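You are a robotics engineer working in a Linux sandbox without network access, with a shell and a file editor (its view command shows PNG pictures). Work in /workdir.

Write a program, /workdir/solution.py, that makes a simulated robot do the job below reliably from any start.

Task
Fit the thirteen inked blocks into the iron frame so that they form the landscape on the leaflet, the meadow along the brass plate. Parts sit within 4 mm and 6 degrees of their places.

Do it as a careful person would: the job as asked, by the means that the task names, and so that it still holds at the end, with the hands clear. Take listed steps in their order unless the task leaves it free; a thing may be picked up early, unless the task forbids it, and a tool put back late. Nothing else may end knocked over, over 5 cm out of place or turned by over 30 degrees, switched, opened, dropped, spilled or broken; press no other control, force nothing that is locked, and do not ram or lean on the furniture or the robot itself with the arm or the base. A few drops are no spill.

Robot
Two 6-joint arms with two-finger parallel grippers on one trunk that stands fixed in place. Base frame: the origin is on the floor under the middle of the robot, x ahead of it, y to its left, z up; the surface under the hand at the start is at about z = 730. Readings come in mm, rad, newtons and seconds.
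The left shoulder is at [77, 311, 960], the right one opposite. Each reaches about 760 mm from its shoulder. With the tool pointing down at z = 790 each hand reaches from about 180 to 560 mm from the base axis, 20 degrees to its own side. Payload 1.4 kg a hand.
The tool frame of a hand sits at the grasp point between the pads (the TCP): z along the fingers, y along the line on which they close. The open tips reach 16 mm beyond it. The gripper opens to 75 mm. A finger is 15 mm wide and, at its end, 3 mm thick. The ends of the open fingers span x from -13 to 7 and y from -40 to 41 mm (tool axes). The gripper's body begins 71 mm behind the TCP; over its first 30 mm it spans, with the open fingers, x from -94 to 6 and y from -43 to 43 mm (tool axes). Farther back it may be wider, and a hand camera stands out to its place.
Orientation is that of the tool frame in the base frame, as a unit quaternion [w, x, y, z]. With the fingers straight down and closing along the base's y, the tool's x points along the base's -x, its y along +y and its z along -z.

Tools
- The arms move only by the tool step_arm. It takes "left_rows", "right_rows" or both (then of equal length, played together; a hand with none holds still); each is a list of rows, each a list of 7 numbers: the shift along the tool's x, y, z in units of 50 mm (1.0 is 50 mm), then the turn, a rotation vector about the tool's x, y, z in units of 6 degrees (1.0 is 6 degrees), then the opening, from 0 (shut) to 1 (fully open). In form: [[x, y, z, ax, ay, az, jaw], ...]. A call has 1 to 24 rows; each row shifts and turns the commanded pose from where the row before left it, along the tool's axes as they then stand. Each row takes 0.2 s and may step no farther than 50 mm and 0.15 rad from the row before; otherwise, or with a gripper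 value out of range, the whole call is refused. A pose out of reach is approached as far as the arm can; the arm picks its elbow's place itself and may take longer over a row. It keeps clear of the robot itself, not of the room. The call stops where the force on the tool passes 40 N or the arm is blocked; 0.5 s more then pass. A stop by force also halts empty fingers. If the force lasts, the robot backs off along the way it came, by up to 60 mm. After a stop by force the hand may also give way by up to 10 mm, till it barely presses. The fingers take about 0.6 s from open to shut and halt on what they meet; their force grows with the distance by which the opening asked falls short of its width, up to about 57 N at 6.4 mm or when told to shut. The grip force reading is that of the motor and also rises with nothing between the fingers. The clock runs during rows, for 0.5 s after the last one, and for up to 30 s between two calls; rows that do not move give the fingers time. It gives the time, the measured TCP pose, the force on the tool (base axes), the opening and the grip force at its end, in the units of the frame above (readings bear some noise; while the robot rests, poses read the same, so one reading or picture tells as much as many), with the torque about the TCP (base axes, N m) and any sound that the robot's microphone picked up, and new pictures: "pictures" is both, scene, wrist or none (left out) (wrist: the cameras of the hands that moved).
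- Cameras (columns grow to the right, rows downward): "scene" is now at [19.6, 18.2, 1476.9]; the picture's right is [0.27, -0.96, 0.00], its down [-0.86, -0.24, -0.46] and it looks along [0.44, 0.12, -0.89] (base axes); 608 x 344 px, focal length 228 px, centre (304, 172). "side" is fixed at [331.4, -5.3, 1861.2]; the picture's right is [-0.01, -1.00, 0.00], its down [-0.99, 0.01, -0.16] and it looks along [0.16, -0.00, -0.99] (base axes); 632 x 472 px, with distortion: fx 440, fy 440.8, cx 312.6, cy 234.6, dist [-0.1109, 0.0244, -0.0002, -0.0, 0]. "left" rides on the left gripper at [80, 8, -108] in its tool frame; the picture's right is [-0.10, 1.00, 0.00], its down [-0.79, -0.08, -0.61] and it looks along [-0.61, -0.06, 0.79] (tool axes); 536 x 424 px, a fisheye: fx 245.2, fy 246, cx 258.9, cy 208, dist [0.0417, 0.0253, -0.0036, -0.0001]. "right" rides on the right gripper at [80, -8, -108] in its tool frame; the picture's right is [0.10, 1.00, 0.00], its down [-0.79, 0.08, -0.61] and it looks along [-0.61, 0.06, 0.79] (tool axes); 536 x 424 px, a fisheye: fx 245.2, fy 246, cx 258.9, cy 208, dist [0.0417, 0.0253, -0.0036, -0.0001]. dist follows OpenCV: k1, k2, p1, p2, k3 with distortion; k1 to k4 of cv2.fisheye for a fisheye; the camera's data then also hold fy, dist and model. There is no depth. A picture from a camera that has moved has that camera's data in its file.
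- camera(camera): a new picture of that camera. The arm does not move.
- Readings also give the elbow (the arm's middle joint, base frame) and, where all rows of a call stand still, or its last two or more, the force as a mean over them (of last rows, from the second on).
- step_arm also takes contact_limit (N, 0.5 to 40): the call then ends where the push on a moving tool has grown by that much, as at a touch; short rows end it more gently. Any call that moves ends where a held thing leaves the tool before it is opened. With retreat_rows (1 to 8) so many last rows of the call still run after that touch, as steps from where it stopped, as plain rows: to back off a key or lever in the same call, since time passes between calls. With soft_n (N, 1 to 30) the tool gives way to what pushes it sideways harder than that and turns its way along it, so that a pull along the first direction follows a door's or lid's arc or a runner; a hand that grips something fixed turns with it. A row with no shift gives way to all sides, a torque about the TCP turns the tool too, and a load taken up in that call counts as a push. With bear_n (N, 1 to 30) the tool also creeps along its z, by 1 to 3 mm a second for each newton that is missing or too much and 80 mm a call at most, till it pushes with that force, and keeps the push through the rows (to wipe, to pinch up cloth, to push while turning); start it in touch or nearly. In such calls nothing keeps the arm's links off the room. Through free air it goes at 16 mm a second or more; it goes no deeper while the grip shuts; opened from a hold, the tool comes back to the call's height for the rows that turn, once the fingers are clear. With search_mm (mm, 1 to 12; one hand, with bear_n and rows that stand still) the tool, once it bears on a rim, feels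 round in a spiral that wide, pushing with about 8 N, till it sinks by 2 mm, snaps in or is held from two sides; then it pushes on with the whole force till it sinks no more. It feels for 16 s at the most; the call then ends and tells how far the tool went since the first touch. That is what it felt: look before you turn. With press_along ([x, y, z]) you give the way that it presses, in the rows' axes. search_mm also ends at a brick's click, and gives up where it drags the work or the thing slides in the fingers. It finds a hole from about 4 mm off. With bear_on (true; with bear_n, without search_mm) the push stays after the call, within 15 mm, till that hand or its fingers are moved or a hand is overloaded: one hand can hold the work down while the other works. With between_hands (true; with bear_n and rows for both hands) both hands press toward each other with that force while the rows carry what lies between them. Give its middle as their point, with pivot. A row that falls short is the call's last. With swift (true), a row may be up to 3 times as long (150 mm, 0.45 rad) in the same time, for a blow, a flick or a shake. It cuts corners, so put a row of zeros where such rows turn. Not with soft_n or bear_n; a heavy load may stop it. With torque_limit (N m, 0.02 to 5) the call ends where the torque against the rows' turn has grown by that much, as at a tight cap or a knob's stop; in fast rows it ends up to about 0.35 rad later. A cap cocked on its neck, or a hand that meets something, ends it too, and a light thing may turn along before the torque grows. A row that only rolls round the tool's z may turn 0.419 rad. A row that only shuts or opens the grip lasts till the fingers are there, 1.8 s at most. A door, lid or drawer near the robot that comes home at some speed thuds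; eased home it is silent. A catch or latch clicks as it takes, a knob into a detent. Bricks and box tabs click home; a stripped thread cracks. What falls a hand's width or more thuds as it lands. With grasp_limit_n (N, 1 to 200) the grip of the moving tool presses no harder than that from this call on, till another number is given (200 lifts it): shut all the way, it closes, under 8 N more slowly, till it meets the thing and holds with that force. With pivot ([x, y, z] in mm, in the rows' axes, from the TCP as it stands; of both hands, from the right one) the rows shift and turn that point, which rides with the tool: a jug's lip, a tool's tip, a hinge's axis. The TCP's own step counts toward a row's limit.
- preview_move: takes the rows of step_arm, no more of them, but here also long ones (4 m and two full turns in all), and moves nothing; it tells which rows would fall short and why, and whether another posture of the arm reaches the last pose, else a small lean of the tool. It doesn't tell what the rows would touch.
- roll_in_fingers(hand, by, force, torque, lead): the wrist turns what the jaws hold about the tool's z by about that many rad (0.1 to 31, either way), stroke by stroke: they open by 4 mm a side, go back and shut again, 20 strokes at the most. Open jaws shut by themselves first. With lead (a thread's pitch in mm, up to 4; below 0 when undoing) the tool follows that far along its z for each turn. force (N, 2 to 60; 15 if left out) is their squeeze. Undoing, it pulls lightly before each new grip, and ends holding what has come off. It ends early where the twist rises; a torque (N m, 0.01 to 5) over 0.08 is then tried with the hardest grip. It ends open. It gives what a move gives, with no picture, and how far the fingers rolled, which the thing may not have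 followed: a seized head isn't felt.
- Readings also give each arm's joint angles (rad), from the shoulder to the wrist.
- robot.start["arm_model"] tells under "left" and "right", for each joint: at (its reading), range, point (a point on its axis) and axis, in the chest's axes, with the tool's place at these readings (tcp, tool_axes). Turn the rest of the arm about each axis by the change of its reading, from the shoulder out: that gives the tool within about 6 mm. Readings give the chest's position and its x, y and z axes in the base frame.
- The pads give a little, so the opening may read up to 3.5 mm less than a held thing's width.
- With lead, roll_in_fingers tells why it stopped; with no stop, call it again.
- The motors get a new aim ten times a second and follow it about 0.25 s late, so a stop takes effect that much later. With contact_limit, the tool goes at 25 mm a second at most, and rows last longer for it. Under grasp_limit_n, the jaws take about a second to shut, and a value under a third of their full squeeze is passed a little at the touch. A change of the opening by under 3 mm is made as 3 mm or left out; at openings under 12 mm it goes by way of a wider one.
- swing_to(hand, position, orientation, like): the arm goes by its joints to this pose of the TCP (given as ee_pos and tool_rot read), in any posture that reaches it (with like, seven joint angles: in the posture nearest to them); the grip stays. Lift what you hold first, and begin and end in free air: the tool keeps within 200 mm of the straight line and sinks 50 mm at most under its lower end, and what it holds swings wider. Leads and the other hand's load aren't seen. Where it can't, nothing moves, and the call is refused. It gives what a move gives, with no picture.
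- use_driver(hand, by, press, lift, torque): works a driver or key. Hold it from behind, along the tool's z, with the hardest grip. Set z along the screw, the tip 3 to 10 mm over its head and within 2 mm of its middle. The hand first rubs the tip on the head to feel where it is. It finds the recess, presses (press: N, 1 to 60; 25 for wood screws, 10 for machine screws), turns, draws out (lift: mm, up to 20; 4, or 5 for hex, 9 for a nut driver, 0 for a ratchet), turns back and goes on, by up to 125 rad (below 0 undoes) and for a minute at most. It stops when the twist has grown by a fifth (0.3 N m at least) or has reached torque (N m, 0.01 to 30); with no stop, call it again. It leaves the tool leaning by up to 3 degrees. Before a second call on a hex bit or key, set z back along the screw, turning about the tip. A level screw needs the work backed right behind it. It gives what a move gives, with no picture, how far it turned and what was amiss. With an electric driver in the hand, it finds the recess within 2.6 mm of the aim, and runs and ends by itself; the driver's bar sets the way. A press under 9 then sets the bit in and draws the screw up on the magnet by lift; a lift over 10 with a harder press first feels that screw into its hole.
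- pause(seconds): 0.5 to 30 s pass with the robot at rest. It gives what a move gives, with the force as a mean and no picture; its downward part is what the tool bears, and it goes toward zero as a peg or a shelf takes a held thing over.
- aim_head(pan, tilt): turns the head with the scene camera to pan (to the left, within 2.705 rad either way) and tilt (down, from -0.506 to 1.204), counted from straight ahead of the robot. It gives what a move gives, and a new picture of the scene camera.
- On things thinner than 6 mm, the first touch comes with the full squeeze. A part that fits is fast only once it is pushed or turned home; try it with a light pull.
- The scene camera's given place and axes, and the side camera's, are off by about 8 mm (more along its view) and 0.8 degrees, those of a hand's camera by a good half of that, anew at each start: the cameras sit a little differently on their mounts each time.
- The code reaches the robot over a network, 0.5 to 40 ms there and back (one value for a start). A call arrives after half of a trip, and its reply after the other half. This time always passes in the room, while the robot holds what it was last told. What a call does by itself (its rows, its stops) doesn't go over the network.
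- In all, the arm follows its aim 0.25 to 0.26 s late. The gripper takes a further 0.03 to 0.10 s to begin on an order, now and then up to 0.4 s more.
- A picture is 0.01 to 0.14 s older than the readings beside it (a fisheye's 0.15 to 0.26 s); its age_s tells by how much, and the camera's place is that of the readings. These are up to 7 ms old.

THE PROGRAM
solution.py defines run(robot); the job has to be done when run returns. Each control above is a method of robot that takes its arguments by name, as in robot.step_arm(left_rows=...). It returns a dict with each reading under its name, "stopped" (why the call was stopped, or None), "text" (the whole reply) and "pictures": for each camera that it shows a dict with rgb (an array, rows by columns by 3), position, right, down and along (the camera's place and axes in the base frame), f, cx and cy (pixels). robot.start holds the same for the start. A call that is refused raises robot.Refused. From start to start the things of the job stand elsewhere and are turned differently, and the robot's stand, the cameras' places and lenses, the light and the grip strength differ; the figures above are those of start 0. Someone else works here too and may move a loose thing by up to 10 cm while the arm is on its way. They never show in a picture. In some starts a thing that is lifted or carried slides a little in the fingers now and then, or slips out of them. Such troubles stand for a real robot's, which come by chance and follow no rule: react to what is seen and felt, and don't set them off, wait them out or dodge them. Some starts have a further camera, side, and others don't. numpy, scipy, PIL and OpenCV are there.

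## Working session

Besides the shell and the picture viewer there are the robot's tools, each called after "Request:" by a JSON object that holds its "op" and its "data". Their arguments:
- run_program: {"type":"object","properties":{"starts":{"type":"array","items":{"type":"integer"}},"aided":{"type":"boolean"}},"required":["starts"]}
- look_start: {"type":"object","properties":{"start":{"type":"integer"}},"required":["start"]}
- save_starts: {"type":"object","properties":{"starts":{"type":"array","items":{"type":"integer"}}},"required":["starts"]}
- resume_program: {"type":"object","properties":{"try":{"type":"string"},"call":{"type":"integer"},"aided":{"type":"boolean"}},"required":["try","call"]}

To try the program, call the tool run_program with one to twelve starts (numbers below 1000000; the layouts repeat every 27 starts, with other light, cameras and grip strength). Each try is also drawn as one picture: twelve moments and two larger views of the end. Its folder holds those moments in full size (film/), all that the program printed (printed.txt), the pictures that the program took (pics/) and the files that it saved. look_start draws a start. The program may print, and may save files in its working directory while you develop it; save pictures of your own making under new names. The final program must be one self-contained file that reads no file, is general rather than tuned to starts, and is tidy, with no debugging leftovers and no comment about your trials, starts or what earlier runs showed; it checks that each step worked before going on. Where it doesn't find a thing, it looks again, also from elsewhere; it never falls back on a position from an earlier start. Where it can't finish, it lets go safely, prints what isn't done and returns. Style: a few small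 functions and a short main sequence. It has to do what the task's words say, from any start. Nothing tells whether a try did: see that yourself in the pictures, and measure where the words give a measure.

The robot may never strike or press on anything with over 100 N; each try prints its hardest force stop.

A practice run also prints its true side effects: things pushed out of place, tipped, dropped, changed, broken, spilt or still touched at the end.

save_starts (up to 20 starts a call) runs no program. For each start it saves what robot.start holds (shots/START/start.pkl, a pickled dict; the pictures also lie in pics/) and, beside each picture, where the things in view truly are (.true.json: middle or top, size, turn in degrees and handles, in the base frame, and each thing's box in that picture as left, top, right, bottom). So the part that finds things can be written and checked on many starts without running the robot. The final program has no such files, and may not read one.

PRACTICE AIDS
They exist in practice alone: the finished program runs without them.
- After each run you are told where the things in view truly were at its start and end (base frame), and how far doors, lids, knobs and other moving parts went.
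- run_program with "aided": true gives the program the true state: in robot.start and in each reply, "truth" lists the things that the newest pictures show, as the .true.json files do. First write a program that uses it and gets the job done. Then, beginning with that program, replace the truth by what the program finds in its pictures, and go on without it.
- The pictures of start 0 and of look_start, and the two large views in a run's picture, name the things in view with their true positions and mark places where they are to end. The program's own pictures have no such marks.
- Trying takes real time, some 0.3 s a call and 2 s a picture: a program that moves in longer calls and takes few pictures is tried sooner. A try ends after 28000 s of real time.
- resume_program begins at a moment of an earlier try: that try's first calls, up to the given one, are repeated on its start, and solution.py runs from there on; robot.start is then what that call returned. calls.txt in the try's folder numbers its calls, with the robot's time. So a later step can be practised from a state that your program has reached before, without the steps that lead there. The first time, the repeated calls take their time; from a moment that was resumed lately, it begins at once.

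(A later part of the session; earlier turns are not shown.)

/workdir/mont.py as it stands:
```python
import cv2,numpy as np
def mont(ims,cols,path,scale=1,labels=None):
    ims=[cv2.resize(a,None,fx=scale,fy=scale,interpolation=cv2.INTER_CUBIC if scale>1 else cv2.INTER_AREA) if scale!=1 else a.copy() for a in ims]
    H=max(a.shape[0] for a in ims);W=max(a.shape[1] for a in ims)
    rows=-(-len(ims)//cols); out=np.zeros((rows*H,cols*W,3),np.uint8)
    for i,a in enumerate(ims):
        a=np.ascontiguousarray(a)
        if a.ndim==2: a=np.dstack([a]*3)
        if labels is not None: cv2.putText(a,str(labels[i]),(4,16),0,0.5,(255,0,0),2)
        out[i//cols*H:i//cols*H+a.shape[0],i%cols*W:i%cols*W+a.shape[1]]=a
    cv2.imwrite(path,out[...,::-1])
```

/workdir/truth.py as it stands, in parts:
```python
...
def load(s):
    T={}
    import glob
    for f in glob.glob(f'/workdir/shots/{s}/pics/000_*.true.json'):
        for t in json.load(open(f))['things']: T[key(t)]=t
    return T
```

Request:
{"op": "run_program", "data": {"starts": [3,6,8,12,15,19,26,31,40,47,50,52], "aided": true}}

```text
start 3: the program ran to its end; ended at 50 s after 39 calls; force stops 0; side effects: none; picture: runs/006_start3/film.png
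truly, at the start (base frame, mm): iron frame middle [428.0, 98.0, 746.0], turned -8.0 degrees; meadow block middle [381.0, -203.0, 741.0], turned -92.0 degrees; mountain block middle [413.0, -60.0, 747.0], turned -78.0 degrees; sky block middle [618.0, 33.0, 749.0], turned 52.0 degrees; meadow block middle [646.0, -130.0, 749.0], turned 153.0 degrees; mountain block middle [371.0, 282.0, 741.0], turned -14.0 degrees; sky block middle [726.0, -243.0, 749.0], turned 3.0 degrees; meadow block middle [466.0, -216.0, 749.0], turned -164.0 degrees; mountain block middle [675.0, 379.0, 749.0], turned 33.0 degrees; sky block middle [579.0, -286.0, 748.0], turned -107.0 degrees; meadow block middle [472.0, 444.0, 749.0], turned -178.0 degrees; mountain block middle [578.0, 356.0, 749.0], turned -95.0 degrees; sun block middle [464.0, 327.0, 749.0], turned -69.0 degrees; sky block middle [601.0, 171.0, 749.0], turned -128.0 degrees; yellow t-shirt middle [581.0, 597.0, 763.0], its own corners (two of the hem, then the upper outer ends) [[628.0, 580.0, 731.0], [563.0, 585.0, 731.0], [496.0, 580.0, 731.0], [645.0, 635.0, 731.0]], the middle of its top edge [538.0, 594.0, 770.0], 18% lying open; gray project board middle [590.0, 100.0, 734.0], turned -90.0 degrees
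truly, at the end (base frame, mm): iron frame middle [428.0, 98.0, 746.0], turned -8.0 degrees; meadow block middle [381.0, -203.0, 741.0], turned -92.0 degrees; mountain block middle [413.0, -60.0, 747.0], turned -78.0 degrees; sky block middle [618.0, 33.0, 749.0], turned 52.0 degrees; meadow block middle [646.0, -130.0, 749.0], turned 153.0 degrees; mountain block middle [371.0, 282.0, 741.0], turned -14.0 degrees; sky block middle [726.0, -243.0, 749.0], turned 3.0 degrees; meadow block middle [466.0, -216.0, 749.0], turned -164.0 degrees; mountain block middle [675.0, 379.0, 749.0], turned 33.0 degrees; sky block middle [579.0, -286.0, 748.0], turned -107.0 degrees; meadow block middle [472.0, 444.0, 749.0], turned -178.0 degrees; mountain block middle [578.0, 356.0, 749.0], turned -95.0 degrees; sun block middle [464.0, 327.0, 749.0], turned -69.0 degrees; sky block middle [601.0, 171.0, 749.0], turned -128.0 degrees; yellow t-shirt middle [581.0, 597.0, 763.0], its own corners (two of the hem, then the upper outer ends) [[628.0, 580.0, 731.0], [563.0, 585.0, 731.0], [496.0, 580.0, 731.0], [645.0, 635.0, 731.0]], the middle of its top edge [538.0, 594.0, 770.0], 18% lying open
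[[ -5. -16.  -4.  -8.  -4.  -7.]
 [  1.  15.   8.   1.   4.   4.]]
[[ -7. -13. -19.  -7.  -4.  -6.]
 [  6.  15.   3.  12.   3.   3.]]
real 49.230809926986694

start 6: the program ran to its end; ended at 49 s after 39 calls; force stops 0; side effects: none; picture: runs/006_start6/film.png
truly, at the start (base frame, mm): iron frame middle [472.0, -50.0, 746.0], turned -90.0 degrees; meadow block middle [422.0, -394.0, 749.0], turned -6.0 degrees; mountain block middle [422.0, -218.0, 749.0], turned -94.0 degrees; sky block middle [623.0, -88.0, 749.0], turned -90.0 degrees; meadow block middle [612.0, -285.0, 749.0], turned 117.0 degrees; mountain block middle [422.0, 118.0, 749.0], turned -92.0 degrees; sky block middle [633.0, -441.0, 747.0], turned -52.0 degrees; meadow block middle [313.0, -355.0, 741.0], turned -1.0 degrees; mountain block middle [638.0, 241.0, 749.0], turned -30.0 degrees; sky block middle [528.0, -394.0, 749.0], turned -89.0 degrees; meadow block middle [420.0, 251.0, 749.0], turned -43.0 degrees; mountain block middle [528.0, 206.0, 749.0], turned -95.0 degrees; sun block middle [289.0, 23.0, 741.0], turned 177.0 degrees; sky block middle [564.0, -202.0, 749.0], turned -129.0 degrees; yellow t-shirt middle [531.0, 447.0, 763.0], its own corners (two of the hem, then the upper outer ends) [[578.0, 431.0, 731.0], [513.0, 435.0, 731.0], [446.0, 430.0, 731.0], [595.0, 486.0, 731.0]], the middle of its top edge [487.0, 444.0, 770.0], 18% lying open; gray project board middle [540.0, -50.0, 734.0], turned -90.0 degrees
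truly, at the end (base frame, mm): iron frame middle [472.0, -50.0, 746.0], turned -90.0 degrees; meadow block middle [422.0, -394.0, 749.0], turned -6.0 degrees; mountain block middle [422.0, -218.0, 749.0], turned -94.0 degrees; sky block middle [623.0, -88.0, 749.0], turned -90.0 degrees; meadow block middle [612.0, -285.0, 749.0], turned 117.0 degrees; mountain block middle [422.0, 118.0, 749.0], turned -92.0 degrees; sky block middle [633.0, -441.0, 747.0], turned -52.0 degrees; meadow block middle [313.0, -355.0, 741.0], turned -1.0 degrees; mountain block middle [638.0, 241.0, 749.0], turned -30.0 degrees; sky block middle [528.0, -394.0, 749.0], turned -89.0 degrees; meadow block middle [420.0, 251.0, 749.0], turned -43.0 degrees; mountain block middle [528.0, 206.0, 749.0], turned -95.0 degrees; sun block middle [289.0, 23.0, 741.0], turned 177.0 degrees; sky block middle [564.0, -202.0, 749.0], turned -129.0 degrees; yellow t-shirt middle [531.0, 447.0, 763.0], its own corners (two of the hem, then the upper outer ends) [[578.0, 431.0, 731.0], [513.0, 435.0, 731.0], [446.0, 430.0, 731.0], [595.0, 486.0, 731.0]], the middle of its top edge [487.0, 444.0, 770.0], 18% lying open
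[[ -5. -16. -11.  -3.  -5.  -5.]
 [  7.  16.   6.   6.   5.   4.]]
[[ -3. -14. -21.  -3.  -3.  -4.]
 [  3.  19.  -0.  13.   2.   3.]]
real 54.07107210159302

start 8: the program ran to its end; ended at 53 s after 39 calls; force stops 0; side effects: none; picture: runs/006_start8/film.png
truly, at the start (base frame, mm): iron frame middle [413.0, -87.0, 746.0], turned 3.0 degrees; meadow block middle [440.0, -454.0, 749.0], turned 174.0 degrees; mountain block middle [449.0, -269.0, 749.0], turned -78.0 degrees; sky block middle [627.0, 96.0, 749.0], turned 24.0 degrees; meadow block middle [549.0, -408.0, 749.0], turned 98.0 degrees; mountain block middle [326.0, 73.0, 741.0], turned 140.0 degrees; sky block middle [670.0, -464.0, 749.0], turned 175.0 degrees; meadow block middle [323.0, -395.0, 741.0], turned -80.0 degrees; mountain block middle [528.0, 244.0, 749.0], turned -95.0 degrees; sky block middle [651.0, -345.0, 749.0], turned -33.0 degrees; meadow block middle [312.0, 186.0, 741.0], turned 113.0 degrees; mountain block middle [636.0, 197.0, 749.0], turned -14.0 degrees; sun block middle [422.0, 156.0, 749.0], turned -85.0 degrees; sky block middle [615.0, -120.0, 749.0], turned 1.0 degrees; yellow t-shirt middle [531.0, 397.0, 763.0], its own corners (two of the hem, then the upper outer ends) [[578.0, 380.0, 731.0], [513.0, 385.0, 731.0], [446.0, 380.0, 731.0], [595.0, 435.0, 731.0]], the middle of its top edge [488.0, 394.0, 770.0], 18% lying open; gray project board middle [540.0, -100.0, 734.0], turned -90.0 degrees
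truly, at the end (base frame, mm): iron frame middle [413.0, -87.0, 746.0], turned 3.0 degrees; meadow block middle [440.0, -454.0, 749.0], turned 174.0 degrees; mountain block middle [449.0, -269.0, 749.0], turned -78.0 degrees; sky block middle [627.0, 96.0, 749.0], turned 24.0 degrees; meadow block middle [549.0, -408.0, 749.0], turned 98.0 degrees; mountain block middle [326.0, 73.0, 741.0], turned 140.0 degrees; sky block middle [670.0, -464.0, 749.0], turned 175.0 degrees; meadow block middle [323.0, -395.0, 741.0], turned -80.0 degrees; mountain block middle [528.0, 244.0, 749.0], turned -95.0 degrees; sky block middle [651.0, -345.0, 749.0], turned -33.0 degrees; meadow block middle [312.0, 186.0, 741.0], turned 113.0 degrees; mountain block middle [636.0, 197.0, 749.0], turned -14.0 degrees; sun block middle [422.0, 156.0, 749.0], turned -85.0 degrees; sky block middle [615.0, -120.0, 749.0], turned 1.0 degrees; yellow t-shirt middle [531.0, 397.0, 763.0], its own corners (two of the hem, then the upper outer ends) [[578.0, 380.0, 731.0], [513.0, 385.0, 731.0], [446.0, 380.0, 731.0], [595.0, 435.0, 731.0]], the middle of its top edge [488.0, 394.0, 770.0], 18% lying open
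[[ -5. -15.  -3.  -7.  -3.  -3.]
 [  4.  11.   9.   3.   3.   3.]]
[[ -6. -17.  -4.  -2.  -5.  -3.]
 [  5.  12.   7.   4.   3.   5.]]
real 55.70158863067627

start 12: the program ran to its end; ended at 51 s after 39 calls; force stops 0; side effects: none; picture: runs/006_start12/film.png
truly, at the start (base frame, mm): iron frame middle [472.0, 50.0, 746.0], turned -90.0 degrees; meadow block middle [414.0, -335.0, 748.0], turned -112.0 degrees; mountain block middle [369.0, -133.0, 747.0], turned 1.0 degrees; sky block middle [654.0, 103.0, 749.0], turned -40.0 degrees; meadow block middle [569.0, -205.0, 749.0], turned 110.0 degrees; mountain block middle [422.0, 218.0, 749.0], turned -92.0 degrees; sky block middle [683.0, -226.0, 749.0], turned -51.0 degrees; meadow block middle [299.0, -283.0, 741.0], turned -137.0 degrees; mountain block middle [528.0, 394.0, 749.0], turned -95.0 degrees; sky block middle [580.0, -334.0, 748.0], turned 121.0 degrees; meadow block middle [375.0, 410.0, 749.0], turned 160.0 degrees; mountain block middle [528.0, 306.0, 749.0], turned -95.0 degrees; sun block middle [422.0, 306.0, 749.0], turned -85.0 degrees; sky block middle [579.0, -126.0, 749.0], turned 90.0 degrees; gray project board middle [540.0, 50.0, 734.0], turned -90.0 degrees
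truly, at the end (base frame, mm): iron frame middle [472.0, 50.0, 746.0], turned -90.0 degrees; meadow block middle [414.0, -335.0, 748.0], turned -112.0 degrees; mountain block middle [369.0, -133.0, 747.0], turned 1.0 degrees; sky block middle [654.0, 103.0, 749.0], turned -40.0 degrees; meadow block middle [569.0, -205.0, 749.0], turned 110.0 degrees; mountain block middle [422.0, 218.0, 749.0], turned -92.0 degrees; sky block middle [683.0, -226.0, 749.0], turned -51.0 degrees; meadow block middle [299.0, -283.0, 741.0], turned -137.0 degrees; mountain block middle [528.0, 394.0, 749.0], turned -95.0 degrees; sky block middle [580.0, -334.0, 748.0], turned 121.0 degrees; meadow block middle [375.0, 410.0, 749.0], turned 160.0 degrees; mountain block middle [528.0, 306.0, 749.0], turned -95.0 degrees; sun block middle [422.0, 306.0, 749.0], turned -85.0 degrees; sky block middle [579.0, -126.0, 749.0], turned 90.0 degrees; yellow t-shirt middle [531.0, 547.0, 763.0], its own corners (two of the hem, then the upper outer ends) [[578.0, 530.0, 731.0], [513.0, 535.0, 731.0], [446.0, 530.0, 731.0], [595.0, 585.0, 731.0]], the middle of its top edge [488.0, 544.0, 770.0], 18% lying open
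[[ -4. -14.  -6.  -6.  -6.  -7.]
 [  6.  11.   5.   1.   7.   6.]]
[[ -5. -18. -16.  -3.  -3.  -4.]
 [  6.  14.  13.   8.   5.   7.]]
real 53.6731162071228

start 15: the program ran to its end; ended at 55 s after 40 calls; force stops 0; side effects: none; picture: runs/006_start15/film.png
truly, at the start (base frame, mm): iron frame middle [421.0, -3.0, 746.0], turned 179.0 degrees; meadow block middle [311.0, -214.0, 741.0], turned 1.0 degrees; mountain block middle [472.0, -168.0, 749.0], turned -94.0 degrees; sky block middle [635.0, -86.0, 749.0], turned -104.0 degrees; meadow block middle [579.0, -222.0, 749.0], turned 71.0 degrees; mountain block middle [361.0, 223.0, 741.0], turned 18.0 degrees; sky block middle [691.0, -374.0, 749.0], turned 71.0 degrees; meadow block middle [320.0, -296.0, 741.0], turned 113.0 degrees; mountain block middle [578.0, 344.0, 749.0], turned -95.0 degrees; sky block middle [578.0, -359.0, 749.0], turned -23.0 degrees; meadow block middle [332.0, 362.0, 741.0], turned 95.0 degrees; mountain block middle [578.0, 256.0, 749.0], turned -95.0 degrees; sun block middle [472.0, 256.0, 749.0], turned -85.0 degrees; sky block middle [699.0, -205.0, 749.0], turned 106.0 degrees; gray project board middle [590.0, 0.0, 734.0], turned -90.0 degrees
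truly, at the end (base frame, mm): iron frame middle [421.0, -3.0, 746.0], turned 179.0 degrees; meadow block middle [311.0, -214.0, 741.0], turned 1.0 degrees; mountain block middle [472.0, -168.0, 749.0], turned -94.0 degrees; sky block middle [635.0, -86.0, 749.0], turned -104.0 degrees; meadow block middle [579.0, -222.0, 749.0], turned 71.0 degrees; mountain block middle [361.0, 223.0, 741.0], turned 18.0 degrees; sky block middle [691.0, -374.0, 749.0], turned 71.0 degrees; meadow block middle [320.0, -296.0, 741.0], turned 113.0 degrees; mountain block middle [578.0, 344.0, 749.0], turned -95.0 degrees; sky block middle [578.0, -359.0, 749.0], turned -23.0 degrees; meadow block middle [332.0, 362.0, 741.0], turned 95.0 degrees; mountain block middle [578.0, 256.0, 749.0], turned -95.0 degrees; sun block middle [472.0, 256.0, 749.0], turned -85.0 degrees; sky block middle [699.0, -205.0, 749.0], turned 106.0 degrees; yellow t-shirt middle [581.0, 497.0, 763.0], its own corners (two of the hem, then the upper outer ends) [[628.0, 480.0, 731.0], [563.0, 485.0, 731.0], [496.0, 480.0, 731.0], [645.0, 535.0, 731.0]], the middle of its top edge [538.0, 494.0, 770.0], 18% lying open
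[[ -6. -21.  -9. -19.  -6.  -6.]
 [  5.  13.  31.   5.   5.   5.]]
[[ -6. -14.  -9.  -5.   2.  -6.]
 [  4.  15.   5.   6.   3.   4.]]
real 58.80125951766968

start 19: the program ran to its end; ended at 52 s after 39 calls; force stops 0; side effects: none; picture: runs/006_start19/film.png
truly, at the start (base frame, mm): iron frame middle [522.0, 50.0, 746.0], turned -90.0 degrees; meadow block middle [299.0, -207.0, 741.0], turned -99.0 degrees; mountain block middle [472.0, -118.0, 749.0], turned -94.0 degrees; sky block middle [697.0, 268.0, 749.0], turned 86.0 degrees; meadow block middle [645.0, -191.0, 749.0], turned 92.0 degrees; mountain block middle [349.0, 181.0, 741.0], turned -2.0 degrees; sky block middle [724.0, -278.0, 749.0], turned -117.0 degrees; meadow block middle [478.0, -242.0, 749.0], turned -39.0 degrees; mountain block middle [681.0, 357.0, 749.0], turned 80.0 degrees; sky block middle [579.0, -338.0, 747.0], turned -72.0 degrees; meadow block middle [427.0, 404.0, 749.0], turned -136.0 degrees; mountain block middle [578.0, 306.0, 749.0], turned -95.0 degrees; sun block middle [472.0, 306.0, 749.0], turned -85.0 degrees; sky block middle [578.0, -118.0, 749.0], turned 178.0 degrees; gray project board middle [590.0, 50.0, 734.0], turned -90.0 degrees
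truly, at the end (base frame, mm): iron frame middle [522.0, 50.0, 746.0], turned -90.0 degrees; meadow block middle [299.0, -207.0, 741.0], turned -99.0 degrees; mountain block middle [472.0, -118.0, 749.0], turned -94.0 degrees; sky block middle [697.0, 268.0, 749.0], turned 86.0 degrees; meadow block middle [645.0, -191.0, 749.0], turned 92.0 degrees; mountain block middle [349.0, 181.0, 741.0], turned -2.0 degrees; sky block middle [724.0, -278.0, 749.0], turned -117.0 degrees; meadow block middle [478.0, -242.0, 749.0], turned -39.0 degrees; mountain block middle [681.0, 357.0, 749.0], turned 80.0 degrees; sky block middle [579.0, -338.0, 747.0], turned -72.0 degrees; meadow block middle [427.0, 404.0, 749.0], turned -136.0 degrees; mountain block middle [578.0, 306.0, 749.0], turned -95.0 degrees; sun block middle [472.0, 306.0, 749.0], turned -85.0 degrees; sky block middle [578.0, -118.0, 749.0], turned 178.0 degrees; yellow t-shirt middle [581.0, 547.0, 763.0], its own corners (two of the hem, then the upper outer ends) [[628.0, 530.0, 731.0], [563.0, 535.0, 731.0], [496.0, 530.0, 731.0], [645.0, 585.0, 731.0]], the middle of its top edge [538.0, 544.0, 770.0], 18% lying open
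[[ -3. -16.  -7.  -6.  -5.  -6.]
 [  4.  14.   9.   5.   2.   6.]]
[[ -4. -17. -13. -10.  -5.  -5.]
 [  5.  17.  10.  10.   4.   7.]]
real 55.652793407440186

start 26: the program ran to its end; ended at 49 s after 39 calls; force stops 0; side effects: none; picture: runs/006_start26/film.png
truly, at the start (base frame, mm): iron frame middle [450.0, 44.0, 746.0], turned -92.0 degrees; meadow block middle [382.0, -332.0, 749.0], turned 72.0 degrees; mountain block middle [395.0, -122.0, 749.0], turned -96.0 degrees; sky block middle [615.0, -63.0, 749.0], turned -94.0 degrees; meadow block middle [589.0, -195.0, 749.0], turned 40.0 degrees; mountain block middle [406.0, 214.0, 749.0], turned -94.0 degrees; sky block middle [647.0, -308.0, 749.0], turned 99.0 degrees; meadow block middle [323.0, -233.0, 746.0], turned 151.0 degrees; mountain block middle [537.0, 402.0, 749.0], turned 63.0 degrees; sky block middle [534.0, -319.0, 749.0], turned -170.0 degrees; meadow block middle [373.0, 394.0, 749.0], turned 177.0 degrees; mountain block middle [618.0, 271.0, 749.0], turned 131.0 degrees; sun block middle [409.0, 302.0, 749.0], turned -87.0 degrees; sky block middle [528.0, -106.0, 749.0], turned 85.0 degrees; yellow t-shirt middle [531.0, 547.0, 763.0], its own corners (two of the hem, then the upper outer ends) [[578.0, 530.0, 731.0], [513.0, 535.0, 731.0], [446.0, 530.0, 731.0], [595.0, 585.0, 731.0]], the middle of its top edge [488.0, 544.0, 770.0], 18% lying open; gray project board middle [518.0, 42.0, 734.0], turned -92.0 degrees
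truly, at the end (base frame, mm): iron frame middle [450.0, 44.0, 746.0], turned -92.0 degrees; meadow block middle [382.0, -332.0, 749.0], turned 72.0 degrees; mountain block middle [395.0, -122.0, 749.0], turned -96.0 degrees; sky block middle [615.0, -63.0, 749.0], turned -94.0 degrees; meadow block middle [589.0, -195.0, 749.0], turned 40.0 degrees; mountain block middle [406.0, 214.0, 749.0], turned -94.0 degrees; sky block middle [647.0, -308.0, 749.0], turned 99.0 degrees; meadow block middle [323.0, -233.0, 746.0], turned 151.0 degrees; mountain block middle [537.0, 402.0, 749.0], turned 63.0 degrees; sky block middle [534.0, -319.0, 749.0], turned -170.0 degrees; meadow block middle [373.0, 394.0, 749.0], turned 177.0 degrees; mountain block middle [618.0, 271.0, 749.0], turned 131.0 degrees; sun block middle [409.0, 302.0, 749.0], turned -87.0 degrees; sky block middle [528.0, -106.0, 749.0], turned 85.0 degrees; yellow t-shirt middle [531.0, 547.0, 763.0], its own corners (two of the hem, then the upper outer ends) [[578.0, 530.0, 731.0], [513.0, 535.0, 731.0], [446.0, 530.0, 731.0], [595.0, 585.0, 731.0]], the middle of its top edge [488.0, 544.0, 770.0], 18% lying open
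[[ -5. -12.  -8.  -4.  -6.  -5.]
 [  5.  13.   6.   5.   6.   6.]]
[[ -4. -17. -10.  -9.  -3.  -3.]
 [  5.  13.   8.   8.   4.   3.]]
real 53.8034393787384

start 31: the program ran to its end; ended at 52 s after 39 calls; force stops 0; side effects: none; picture: runs/006_start31/film.png
truly, at the start (base frame, mm): iron frame middle [472.0, 0.0, 746.0], turned -90.0 degrees; meadow block middle [363.0, -358.0, 747.0], turned -47.0 degrees; mountain block middle [377.0, -164.0, 749.0], turned -44.0 degrees; sky block middle [549.0, 185.0, 749.0], turned -73.0 degrees; meadow block middle [639.0, -363.0, 749.0], turned 83.0 degrees; mountain block middle [299.0, 123.0, 741.0], turned 152.0 degrees; sky block middle [516.0, -235.0, 749.0], turned -112.0 degrees; meadow block middle [394.0, -266.0, 749.0], turned 134.0 degrees; mountain block middle [634.0, 220.0, 749.0], turned -152.0 degrees; sky block middle [534.0, -382.0, 749.0], turned 20.0 degrees; meadow block middle [370.0, 352.0, 748.0], turned -11.0 degrees; mountain block middle [547.0, 317.0, 749.0], turned -136.0 degrees; sun block middle [363.0, 221.0, 747.0], turned -97.0 degrees; sky block middle [625.0, 46.0, 749.0], turned 107.0 degrees; gray project board middle [540.0, 0.0, 734.0], turned -90.0 degrees
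truly, at the end (base frame, mm): iron frame middle [472.0, 0.0, 746.0], turned -90.0 degrees; meadow block middle [363.0, -358.0, 747.0], turned -47.0 degrees; mountain block middle [377.0, -164.0, 749.0], turned -44.0 degrees; sky block middle [549.0, 185.0, 749.0], turned -73.0 degrees; meadow block middle [639.0, -363.0, 749.0], turned 83.0 degrees; mountain block middle [299.0, 123.0, 741.0], turned 152.0 degrees; sky block middle [516.0, -235.0, 749.0], turned -112.0 degrees; meadow block middle [394.0, -266.0, 749.0], turned 134.0 degrees; mountain block middle [634.0, 220.0, 749.0], turned -152.0 degrees; sky block middle [534.0, -382.0, 749.0], turned 20.0 degrees; meadow block middle [370.0, 352.0, 748.0], turned -11.0 degrees; mountain block middle [547.0, 317.0, 749.0], turned -136.0 degrees; sun block middle [363.0, 221.0, 747.0], turned -97.0 degrees; sky block middle [625.0, 46.0, 749.0], turned 107.0 degrees; yellow t-shirt middle [531.0, 497.0, 763.0], its own corners (two of the hem, then the upper outer ends) [[578.0, 480.0, 731.0], [513.0, 485.0, 731.0], [446.0, 480.0, 731.0], [595.0, 535.0, 731.0]], the middle of its top edge [488.0, 494.0, 770.0], 18% lying open
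[[ -4. -17. -10.  -5.  -3.  -5.]
 [  5.  13.   4.   7.   5.   6.]]
[[ -5. -10.  -5.  -7.  -4.  -5.]
 [  6.  11.   3.   3.   4.   4.]]
real 49.56842112541199

start 40: the program ran to its end; ended at 53 s after 39 calls; force stops 0; side effects: none; picture: runs/006_start40/film.png
truly, at the start (base frame, mm): iron frame middle [472.0, 100.0, 746.0], turned -90.0 degrees; meadow block middle [302.0, -194.0, 741.0], turned 155.0 degrees; mountain block middle [391.0, -70.0, 749.0], turned 167.0 degrees; sky block middle [659.0, 293.0, 749.0], turned 14.0 degrees; meadow block middle [528.0, -156.0, 749.0], turned 6.0 degrees; mountain block middle [381.0, 310.0, 749.0], turned 146.0 degrees; sky block middle [651.0, -116.0, 749.0], turned -178.0 degrees; meadow block middle [382.0, -270.0, 749.0], turned 161.0 degrees; mountain block middle [528.0, 444.0, 749.0], turned -95.0 degrees; sky block middle [616.0, -261.0, 749.0], turned -47.0 degrees; meadow block middle [392.0, 449.0, 749.0], turned -22.0 degrees; mountain block middle [528.0, 356.0, 749.0], turned -95.0 degrees; sun block middle [287.0, 180.0, 741.0], turned -86.0 degrees; sky block middle [638.0, -16.0, 749.0], turned -66.0 degrees; gray project board middle [540.0, 100.0, 734.0], turned -90.0 degrees
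truly, at the end (base frame, mm): iron frame middle [472.0, 100.0, 746.0], turned -90.0 degrees; meadow block middle [302.0, -194.0, 741.0], turned 155.0 degrees; mountain block middle [391.0, -70.0, 749.0], turned 167.0 degrees; sky block middle [659.0, 293.0, 749.0], turned 14.0 degrees; meadow block middle [528.0, -156.0, 749.0], turned 6.0 degrees; mountain block middle [381.0, 310.0, 749.0], turned 146.0 degrees; sky block middle [651.0, -116.0, 749.0], turned -178.0 degrees; meadow block middle [382.0, -270.0, 749.0], turned 161.0 degrees; mountain block middle [528.0, 444.0, 749.0], turned -95.0 degrees; sky block middle [616.0, -261.0, 749.0], turned -47.0 degrees; meadow block middle [392.0, 449.0, 749.0], turned -22.0 degrees; mountain block middle [528.0, 356.0, 749.0], turned -95.0 degrees; sun block middle [287.0, 180.0, 741.0], turned -86.0 degrees; sky block middle [638.0, -16.0, 749.0], turned -66.0 degrees; yellow t-shirt middle [531.0, 597.0, 763.0], its own corners (two of the hem, then the upper outer ends) [[578.0, 581.0, 731.0], [513.0, 585.0, 731.0], [446.0, 580.0, 731.0], [595.0, 636.0, 731.0]], the middle of its top edge [487.0, 594.0, 770.0], 18% lying open
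[[ -6. -13. -14.  -3.  -5.  -7.]
 [  5.  16.   8.   5.   4.   6.]]
[[ -4. -14.  -8.  -8.  -2.  -5.]
 [  4.  15.   4.   6.   2.   1.]]
real 57.9147162437439

start 47: the program ran to its end; ended at 49 s after 39 calls; force stops 0; side effects: none; picture: runs/006_start47/film.png
truly, at the start (base frame, mm): iron frame middle [472.0, 100.0, 746.0], turned -90.0 degrees; meadow block middle [441.0, -237.0, 749.0], turned -63.0 degrees; mountain block middle [440.0, -111.0, 749.0], turned -84.0 degrees; sky block middle [656.0, 232.0, 749.0], turned 76.0 degrees; meadow block middle [548.0, -132.0, 749.0], turned 145.0 degrees; mountain block middle [422.0, 268.0, 749.0], turned -92.0 degrees; sky block middle [664.0, -220.0, 749.0], turned -118.0 degrees; meadow block middle [300.0, -171.0, 741.0], turned 180.0 degrees; mountain block middle [624.0, 374.0, 749.0], turned 9.0 degrees; sky block middle [563.0, -252.0, 749.0], turned -158.0 degrees; meadow block middle [367.0, 455.0, 747.0], turned -59.0 degrees; mountain block middle [528.0, 356.0, 749.0], turned -95.0 degrees; sun block middle [422.0, 356.0, 749.0], turned -85.0 degrees; sky block middle [650.0, -18.0, 749.0], turned -122.0 degrees; gray project board middle [540.0, 100.0, 734.0], turned -90.0 degrees
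truly, at the end (base frame, mm): iron frame middle [472.0, 100.0, 746.0], turned -90.0 degrees; meadow block middle [441.0, -237.0, 749.0], turned -63.0 degrees; mountain block middle [440.0, -111.0, 749.0], turned -84.0 degrees; sky block middle [656.0, 232.0, 749.0], turned 76.0 degrees; meadow block middle [548.0, -132.0, 749.0], turned 145.0 degrees; mountain block middle [422.0, 268.0, 749.0], turned -92.0 degrees; sky block middle [664.0, -220.0, 749.0], turned -118.0 degrees; meadow block middle [300.0, -171.0, 741.0], turned 180.0 degrees; mountain block middle [624.0, 374.0, 749.0], turned 9.0 degrees; sky block middle [563.0, -252.0, 749.0], turned -158.0 degrees; meadow block middle [367.0, 455.0, 747.0], turned -59.0 degrees; mountain block middle [528.0, 356.0, 749.0], turned -95.0 degrees; sun block middle [422.0, 356.0, 749.0], turned -85.0 degrees; sky block middle [650.0, -18.0, 749.0], turned -122.0 degrees; yellow t-shirt middle [531.0, 597.0, 763.0], its own corners (two of the hem, then the upper outer ends) [[578.0, 580.0, 731.0], [513.0, 585.0, 731.0], [446.0, 580.0, 731.0], [595.0, 635.0, 731.0]], the middle of its top edge [488.0, 594.0, 770.0], 18% lying open
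[[ -5. -17.  -9.  -4.  -4.  -2.]
 [  6.  13.  10.   5.   2.   6.]]
[[ -4. -20.  -9.  -6.  -3.  -5.]
 [  5.  15.  12.   3.   4.   6.]]
real 56.03895902633667

start 50: the program ran to its end; ended at 52 s after 40 calls; force stops 0; side effects: none; picture: runs/006_start50/film.png
truly, at the start (base frame, mm): iron frame middle [432.0, 97.0, 746.0], turned 1.0 degrees; meadow block middle [294.0, -139.0, 741.0], turned 12.0 degrees; mountain block middle [422.0, -68.0, 749.0], turned -94.0 degrees; sky block middle [605.0, 10.0, 749.0], turned 24.0 degrees; meadow block middle [528.0, -156.0, 749.0], turned 6.0 degrees; mountain block middle [422.0, 268.0, 749.0], turned -92.0 degrees; sky block middle [668.0, -238.0, 749.0], turned 102.0 degrees; meadow block middle [435.0, -253.0, 749.0], turned -173.0 degrees; mountain block middle [539.0, 453.0, 749.0], turned -52.0 degrees; sky block middle [528.0, -244.0, 749.0], turned -89.0 degrees; meadow block middle [298.0, 398.0, 741.0], turned 145.0 degrees; mountain block middle [528.0, 356.0, 749.0], turned -95.0 degrees; sun block middle [422.0, 356.0, 749.0], turned -85.0 degrees; sky block middle [613.0, -119.0, 749.0], turned 83.0 degrees; gray project board middle [540.0, 100.0, 734.0], turned -90.0 degrees
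truly, at the end (base frame, mm): iron frame middle [432.0, 97.0, 746.0], turned 1.0 degrees; meadow block middle [294.0, -139.0, 741.0], turned 12.0 degrees; mountain block middle [422.0, -68.0, 749.0], turned -94.0 degrees; sky block middle [605.0, 10.0, 749.0], turned 24.0 degrees; meadow block middle [528.0, -156.0, 749.0], turned 6.0 degrees; mountain block middle [422.0, 268.0, 749.0], turned -92.0 degrees; sky block middle [668.0, -238.0, 749.0], turned 102.0 degrees; meadow block middle [435.0, -253.0, 749.0], turned -173.0 degrees; mountain block middle [539.0, 453.0, 749.0], turned -52.0 degrees; sky block middle [528.0, -244.0, 749.0], turned -89.0 degrees; meadow block middle [298.0, 398.0, 741.0], turned 145.0 degrees; mountain block middle [528.0, 356.0, 749.0], turned -95.0 degrees; sun block middle [422.0, 356.0, 749.0], turned -85.0 degrees; sky block middle [613.0, -119.0, 749.0], turned 83.0 degrees; yellow t-shirt middle [531.0, 597.0, 763.0], its own corners (two of the hem, then the upper outer ends) [[578.0, 580.0, 731.0], [513.0, 585.0, 731.0], [446.0, 580.0, 731.0], [595.0, 635.0, 731.0]], the middle of its top edge [488.0, 594.0, 770.0], 18% lying open
[[ -5. -17.  -6.  -6.  -5.  -6.]
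 [  5.  12.   8.   3.   4.   6.]]
[[ -4. -19. -14.  -9.  -3.  -6.]
 [  6.  16.  10.   7.   7.   5.]]
real 51.67507266998291

start 52: the program ran to its end; ended at 55 s after 39 calls; force stops 0; side effects: none; picture: runs/006_start52/film.png
truly, at the start (base frame, mm): iron frame middle [403.0, 47.0, 746.0], turned -1.0 degrees; meadow block middle [290.0, -270.0, 741.0], turned -119.0 degrees; mountain block middle [422.0, -168.0, 749.0], turned -94.0 degrees; sky block middle [633.0, -92.0, 749.0], turned 85.0 degrees; meadow block middle [528.0, -256.0, 749.0], turned 6.0 degrees; mountain block middle [321.0, 192.0, 741.0], turned -110.0 degrees; sky block middle [693.0, -284.0, 749.0], turned 117.0 degrees; meadow block middle [417.0, -289.0, 749.0], turned 62.0 degrees; mountain block middle [624.0, 345.0, 749.0], turned 123.0 degrees; sky block middle [575.0, -383.0, 749.0], turned 150.0 degrees; meadow block middle [422.0, 344.0, 749.0], turned -178.0 degrees; mountain block middle [528.0, 256.0, 749.0], turned -95.0 degrees; sun block middle [422.0, 256.0, 749.0], turned -85.0 degrees; sky block middle [644.0, 99.0, 749.0], turned 16.0 degrees; gray project board middle [540.0, 0.0, 734.0], turned -90.0 degrees
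truly, at the end (base frame, mm): iron frame middle [403.0, 47.0, 746.0], turned -1.0 degrees; meadow block middle [290.0, -270.0, 741.0], turned -119.0 degrees; mountain block middle [422.0, -168.0, 749.0], turned -94.0 degrees; sky block middle [633.0, -92.0, 749.0], turned 85.0 degrees; meadow block middle [528.0, -256.0, 749.0], turned 6.0 degrees; mountain block middle [321.0, 192.0, 741.0], turned -110.0 degrees; sky block middle [693.0, -284.0, 749.0], turned 117.0 degrees; meadow block middle [417.0, -289.0, 749.0], turned 62.0 degrees; mountain block middle [624.0, 345.0, 749.0], turned 123.0 degrees; sky block middle [575.0, -383.0, 749.0], turned 150.0 degrees; meadow block middle [422.0, 344.0, 749.0], turned -178.0 degrees; mountain block middle [528.0, 256.0, 749.0], turned -95.0 degrees; sun block middle [422.0, 256.0, 749.0], turned -85.0 degrees; sky block middle [644.0, 99.0, 749.0], turned 16.0 degrees; yellow t-shirt middle [531.0, 497.0, 763.0], its own corners (two of the hem, then the upper outer ends) [[578.0, 480.0, 731.0], [513.0, 485.0, 731.0], [446.0, 480.0, 731.0], [595.0, 535.0, 731.0]], the middle of its top edge [488.0, 494.0, 770.0], 18% lying open
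[[ -4. -17. -17.  -1.  -4.  -5.]
 [  6.  17.  11.   4.   2.   5.]]
[[ -2. -19. -10.  -6.  -1.  -4.]
 [  8.  15.   9.   0.   4.   2.]]
real 51.99613928794861
```

```bash
cd /workdir && python3 - <<'EOF'
import pickle,numpy as np
from mont import mont
np.set_printoptions(precision=1,suppress=True,linewidth=200)
ims=[];lab=[]
for s,ks in((15,(0,2,7,12)),(40,(0,3,8,14)),(6,(0,1,9,15))):
    st,tr,LOG=pickle.load(open(f'runs/006_start{s}/log.pkl','rb'))
    for k in ks: ims.append(LOG[k]['pic']['rgb'][:,:536] if k else LOG[k]['pic']['rgb'][:,36:572]);lab.append(f'{s}:{k}')
    print(s,np.array([e['miss'][:3] for e in LOG[1:]]).T)
mont(ims,4,'v/a.png',.72,lab)
EOF
```

```text
15 [[ 0.6  0.6 -3.8  4.4  5.2  2.1  0.  -0.2 -0.7  2.2 -0.4 -2.9  0.6  0.7  2.9]
 [-0.1  0.  -0.3 -0.8  0.5 -1.9 -0.7  1.8  0.5  1.6  1.  -2.1  1.3 -1.1  1. ]
 [ 2.2 -2.  -7.2  8.7  3.8  1.8  0.4  0.9  0.3  0.6 -0.8  0.3 -0.9 -0.4  1.5]]
40 [[ 0.8  1.9  0.4  0.1 -0.3  1.2  0.   0.6  0.1  0.6  0.6 -1.3  2.  -1.8  1.9]
 [-1.3  0.1 -0.6 -0.6  0.8 -0.6  0.3  1.7 -0.   0.1 -0.5 -0.7  1.4 -0.6  1.2]
 [ 1.1 -0.   1.9  0.5  0.8 -0.5 -0.1  1.1 -0.3 -0.3 -0.3  0.7  2.  -3.2  2.7]]
6 [[ 0.5  0.4  2.2 -0.6  0.6  0.2 -1.   0.7  2.6  0.  -0.7  0.8 -0.1  4.1 -0.4]
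 [-0.8  1.  -0.8  0.2  0.7  1.5  3.1 -1.9  1.3  0.1  0.2 -0.9  1.4  0.3  0.5]
 [ 0.6 -0.3  3.1 -0.3  0.5  1.9 -1.9  0.4  0.7 -0.6  0.2  0.2 -1.   3.   0.9]]
```

View /workdir/v/a.png

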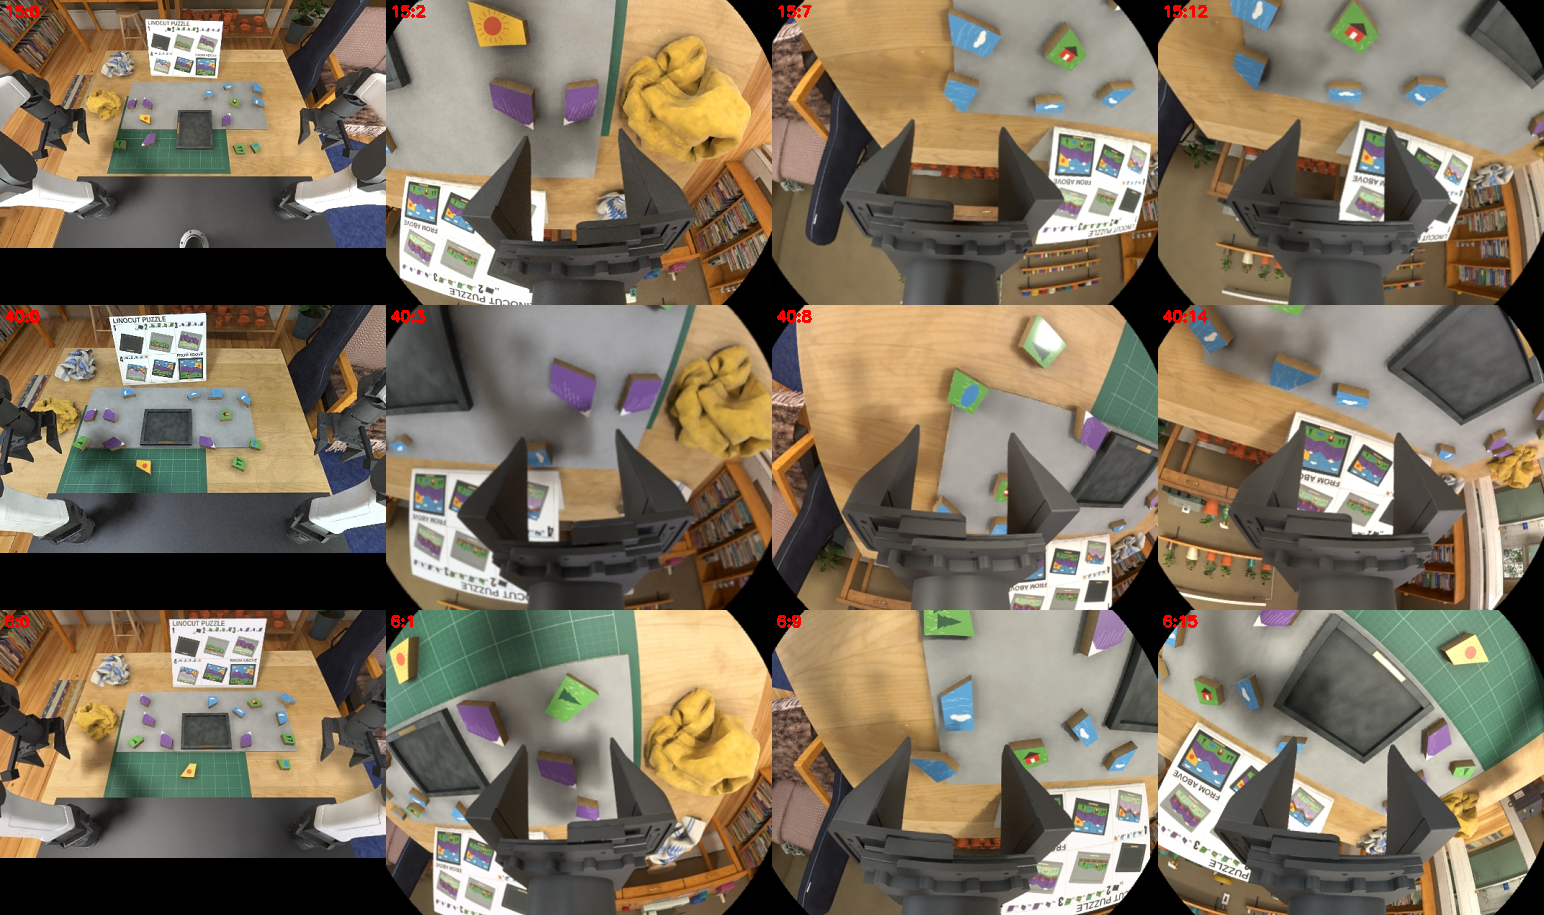

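```bash
cd /workdir && python3 - <<'EOF'
import pickle,numpy as np,cv2
from mont import mont
ims=[];lab=[]
for s in(15,40,6,52,3,8):
    st,tr,LOG=pickle.load(open(f'runs/006_start{s}/log.pkl','rb'))
    for h in('left','right'):
        A=np.array([e['pic']['rgb'] for e in LOG if e['side']==h]).max(3)
        m=np.percentile(A,80,axis=0).astype(np.uint8)
        ims.append(m[150:230,165:365]);lab.append(f'{s}{h[0]}')
mont(ims,3,'v/a.png',2.5,lab)
EOF
```

```text
(no output)
```

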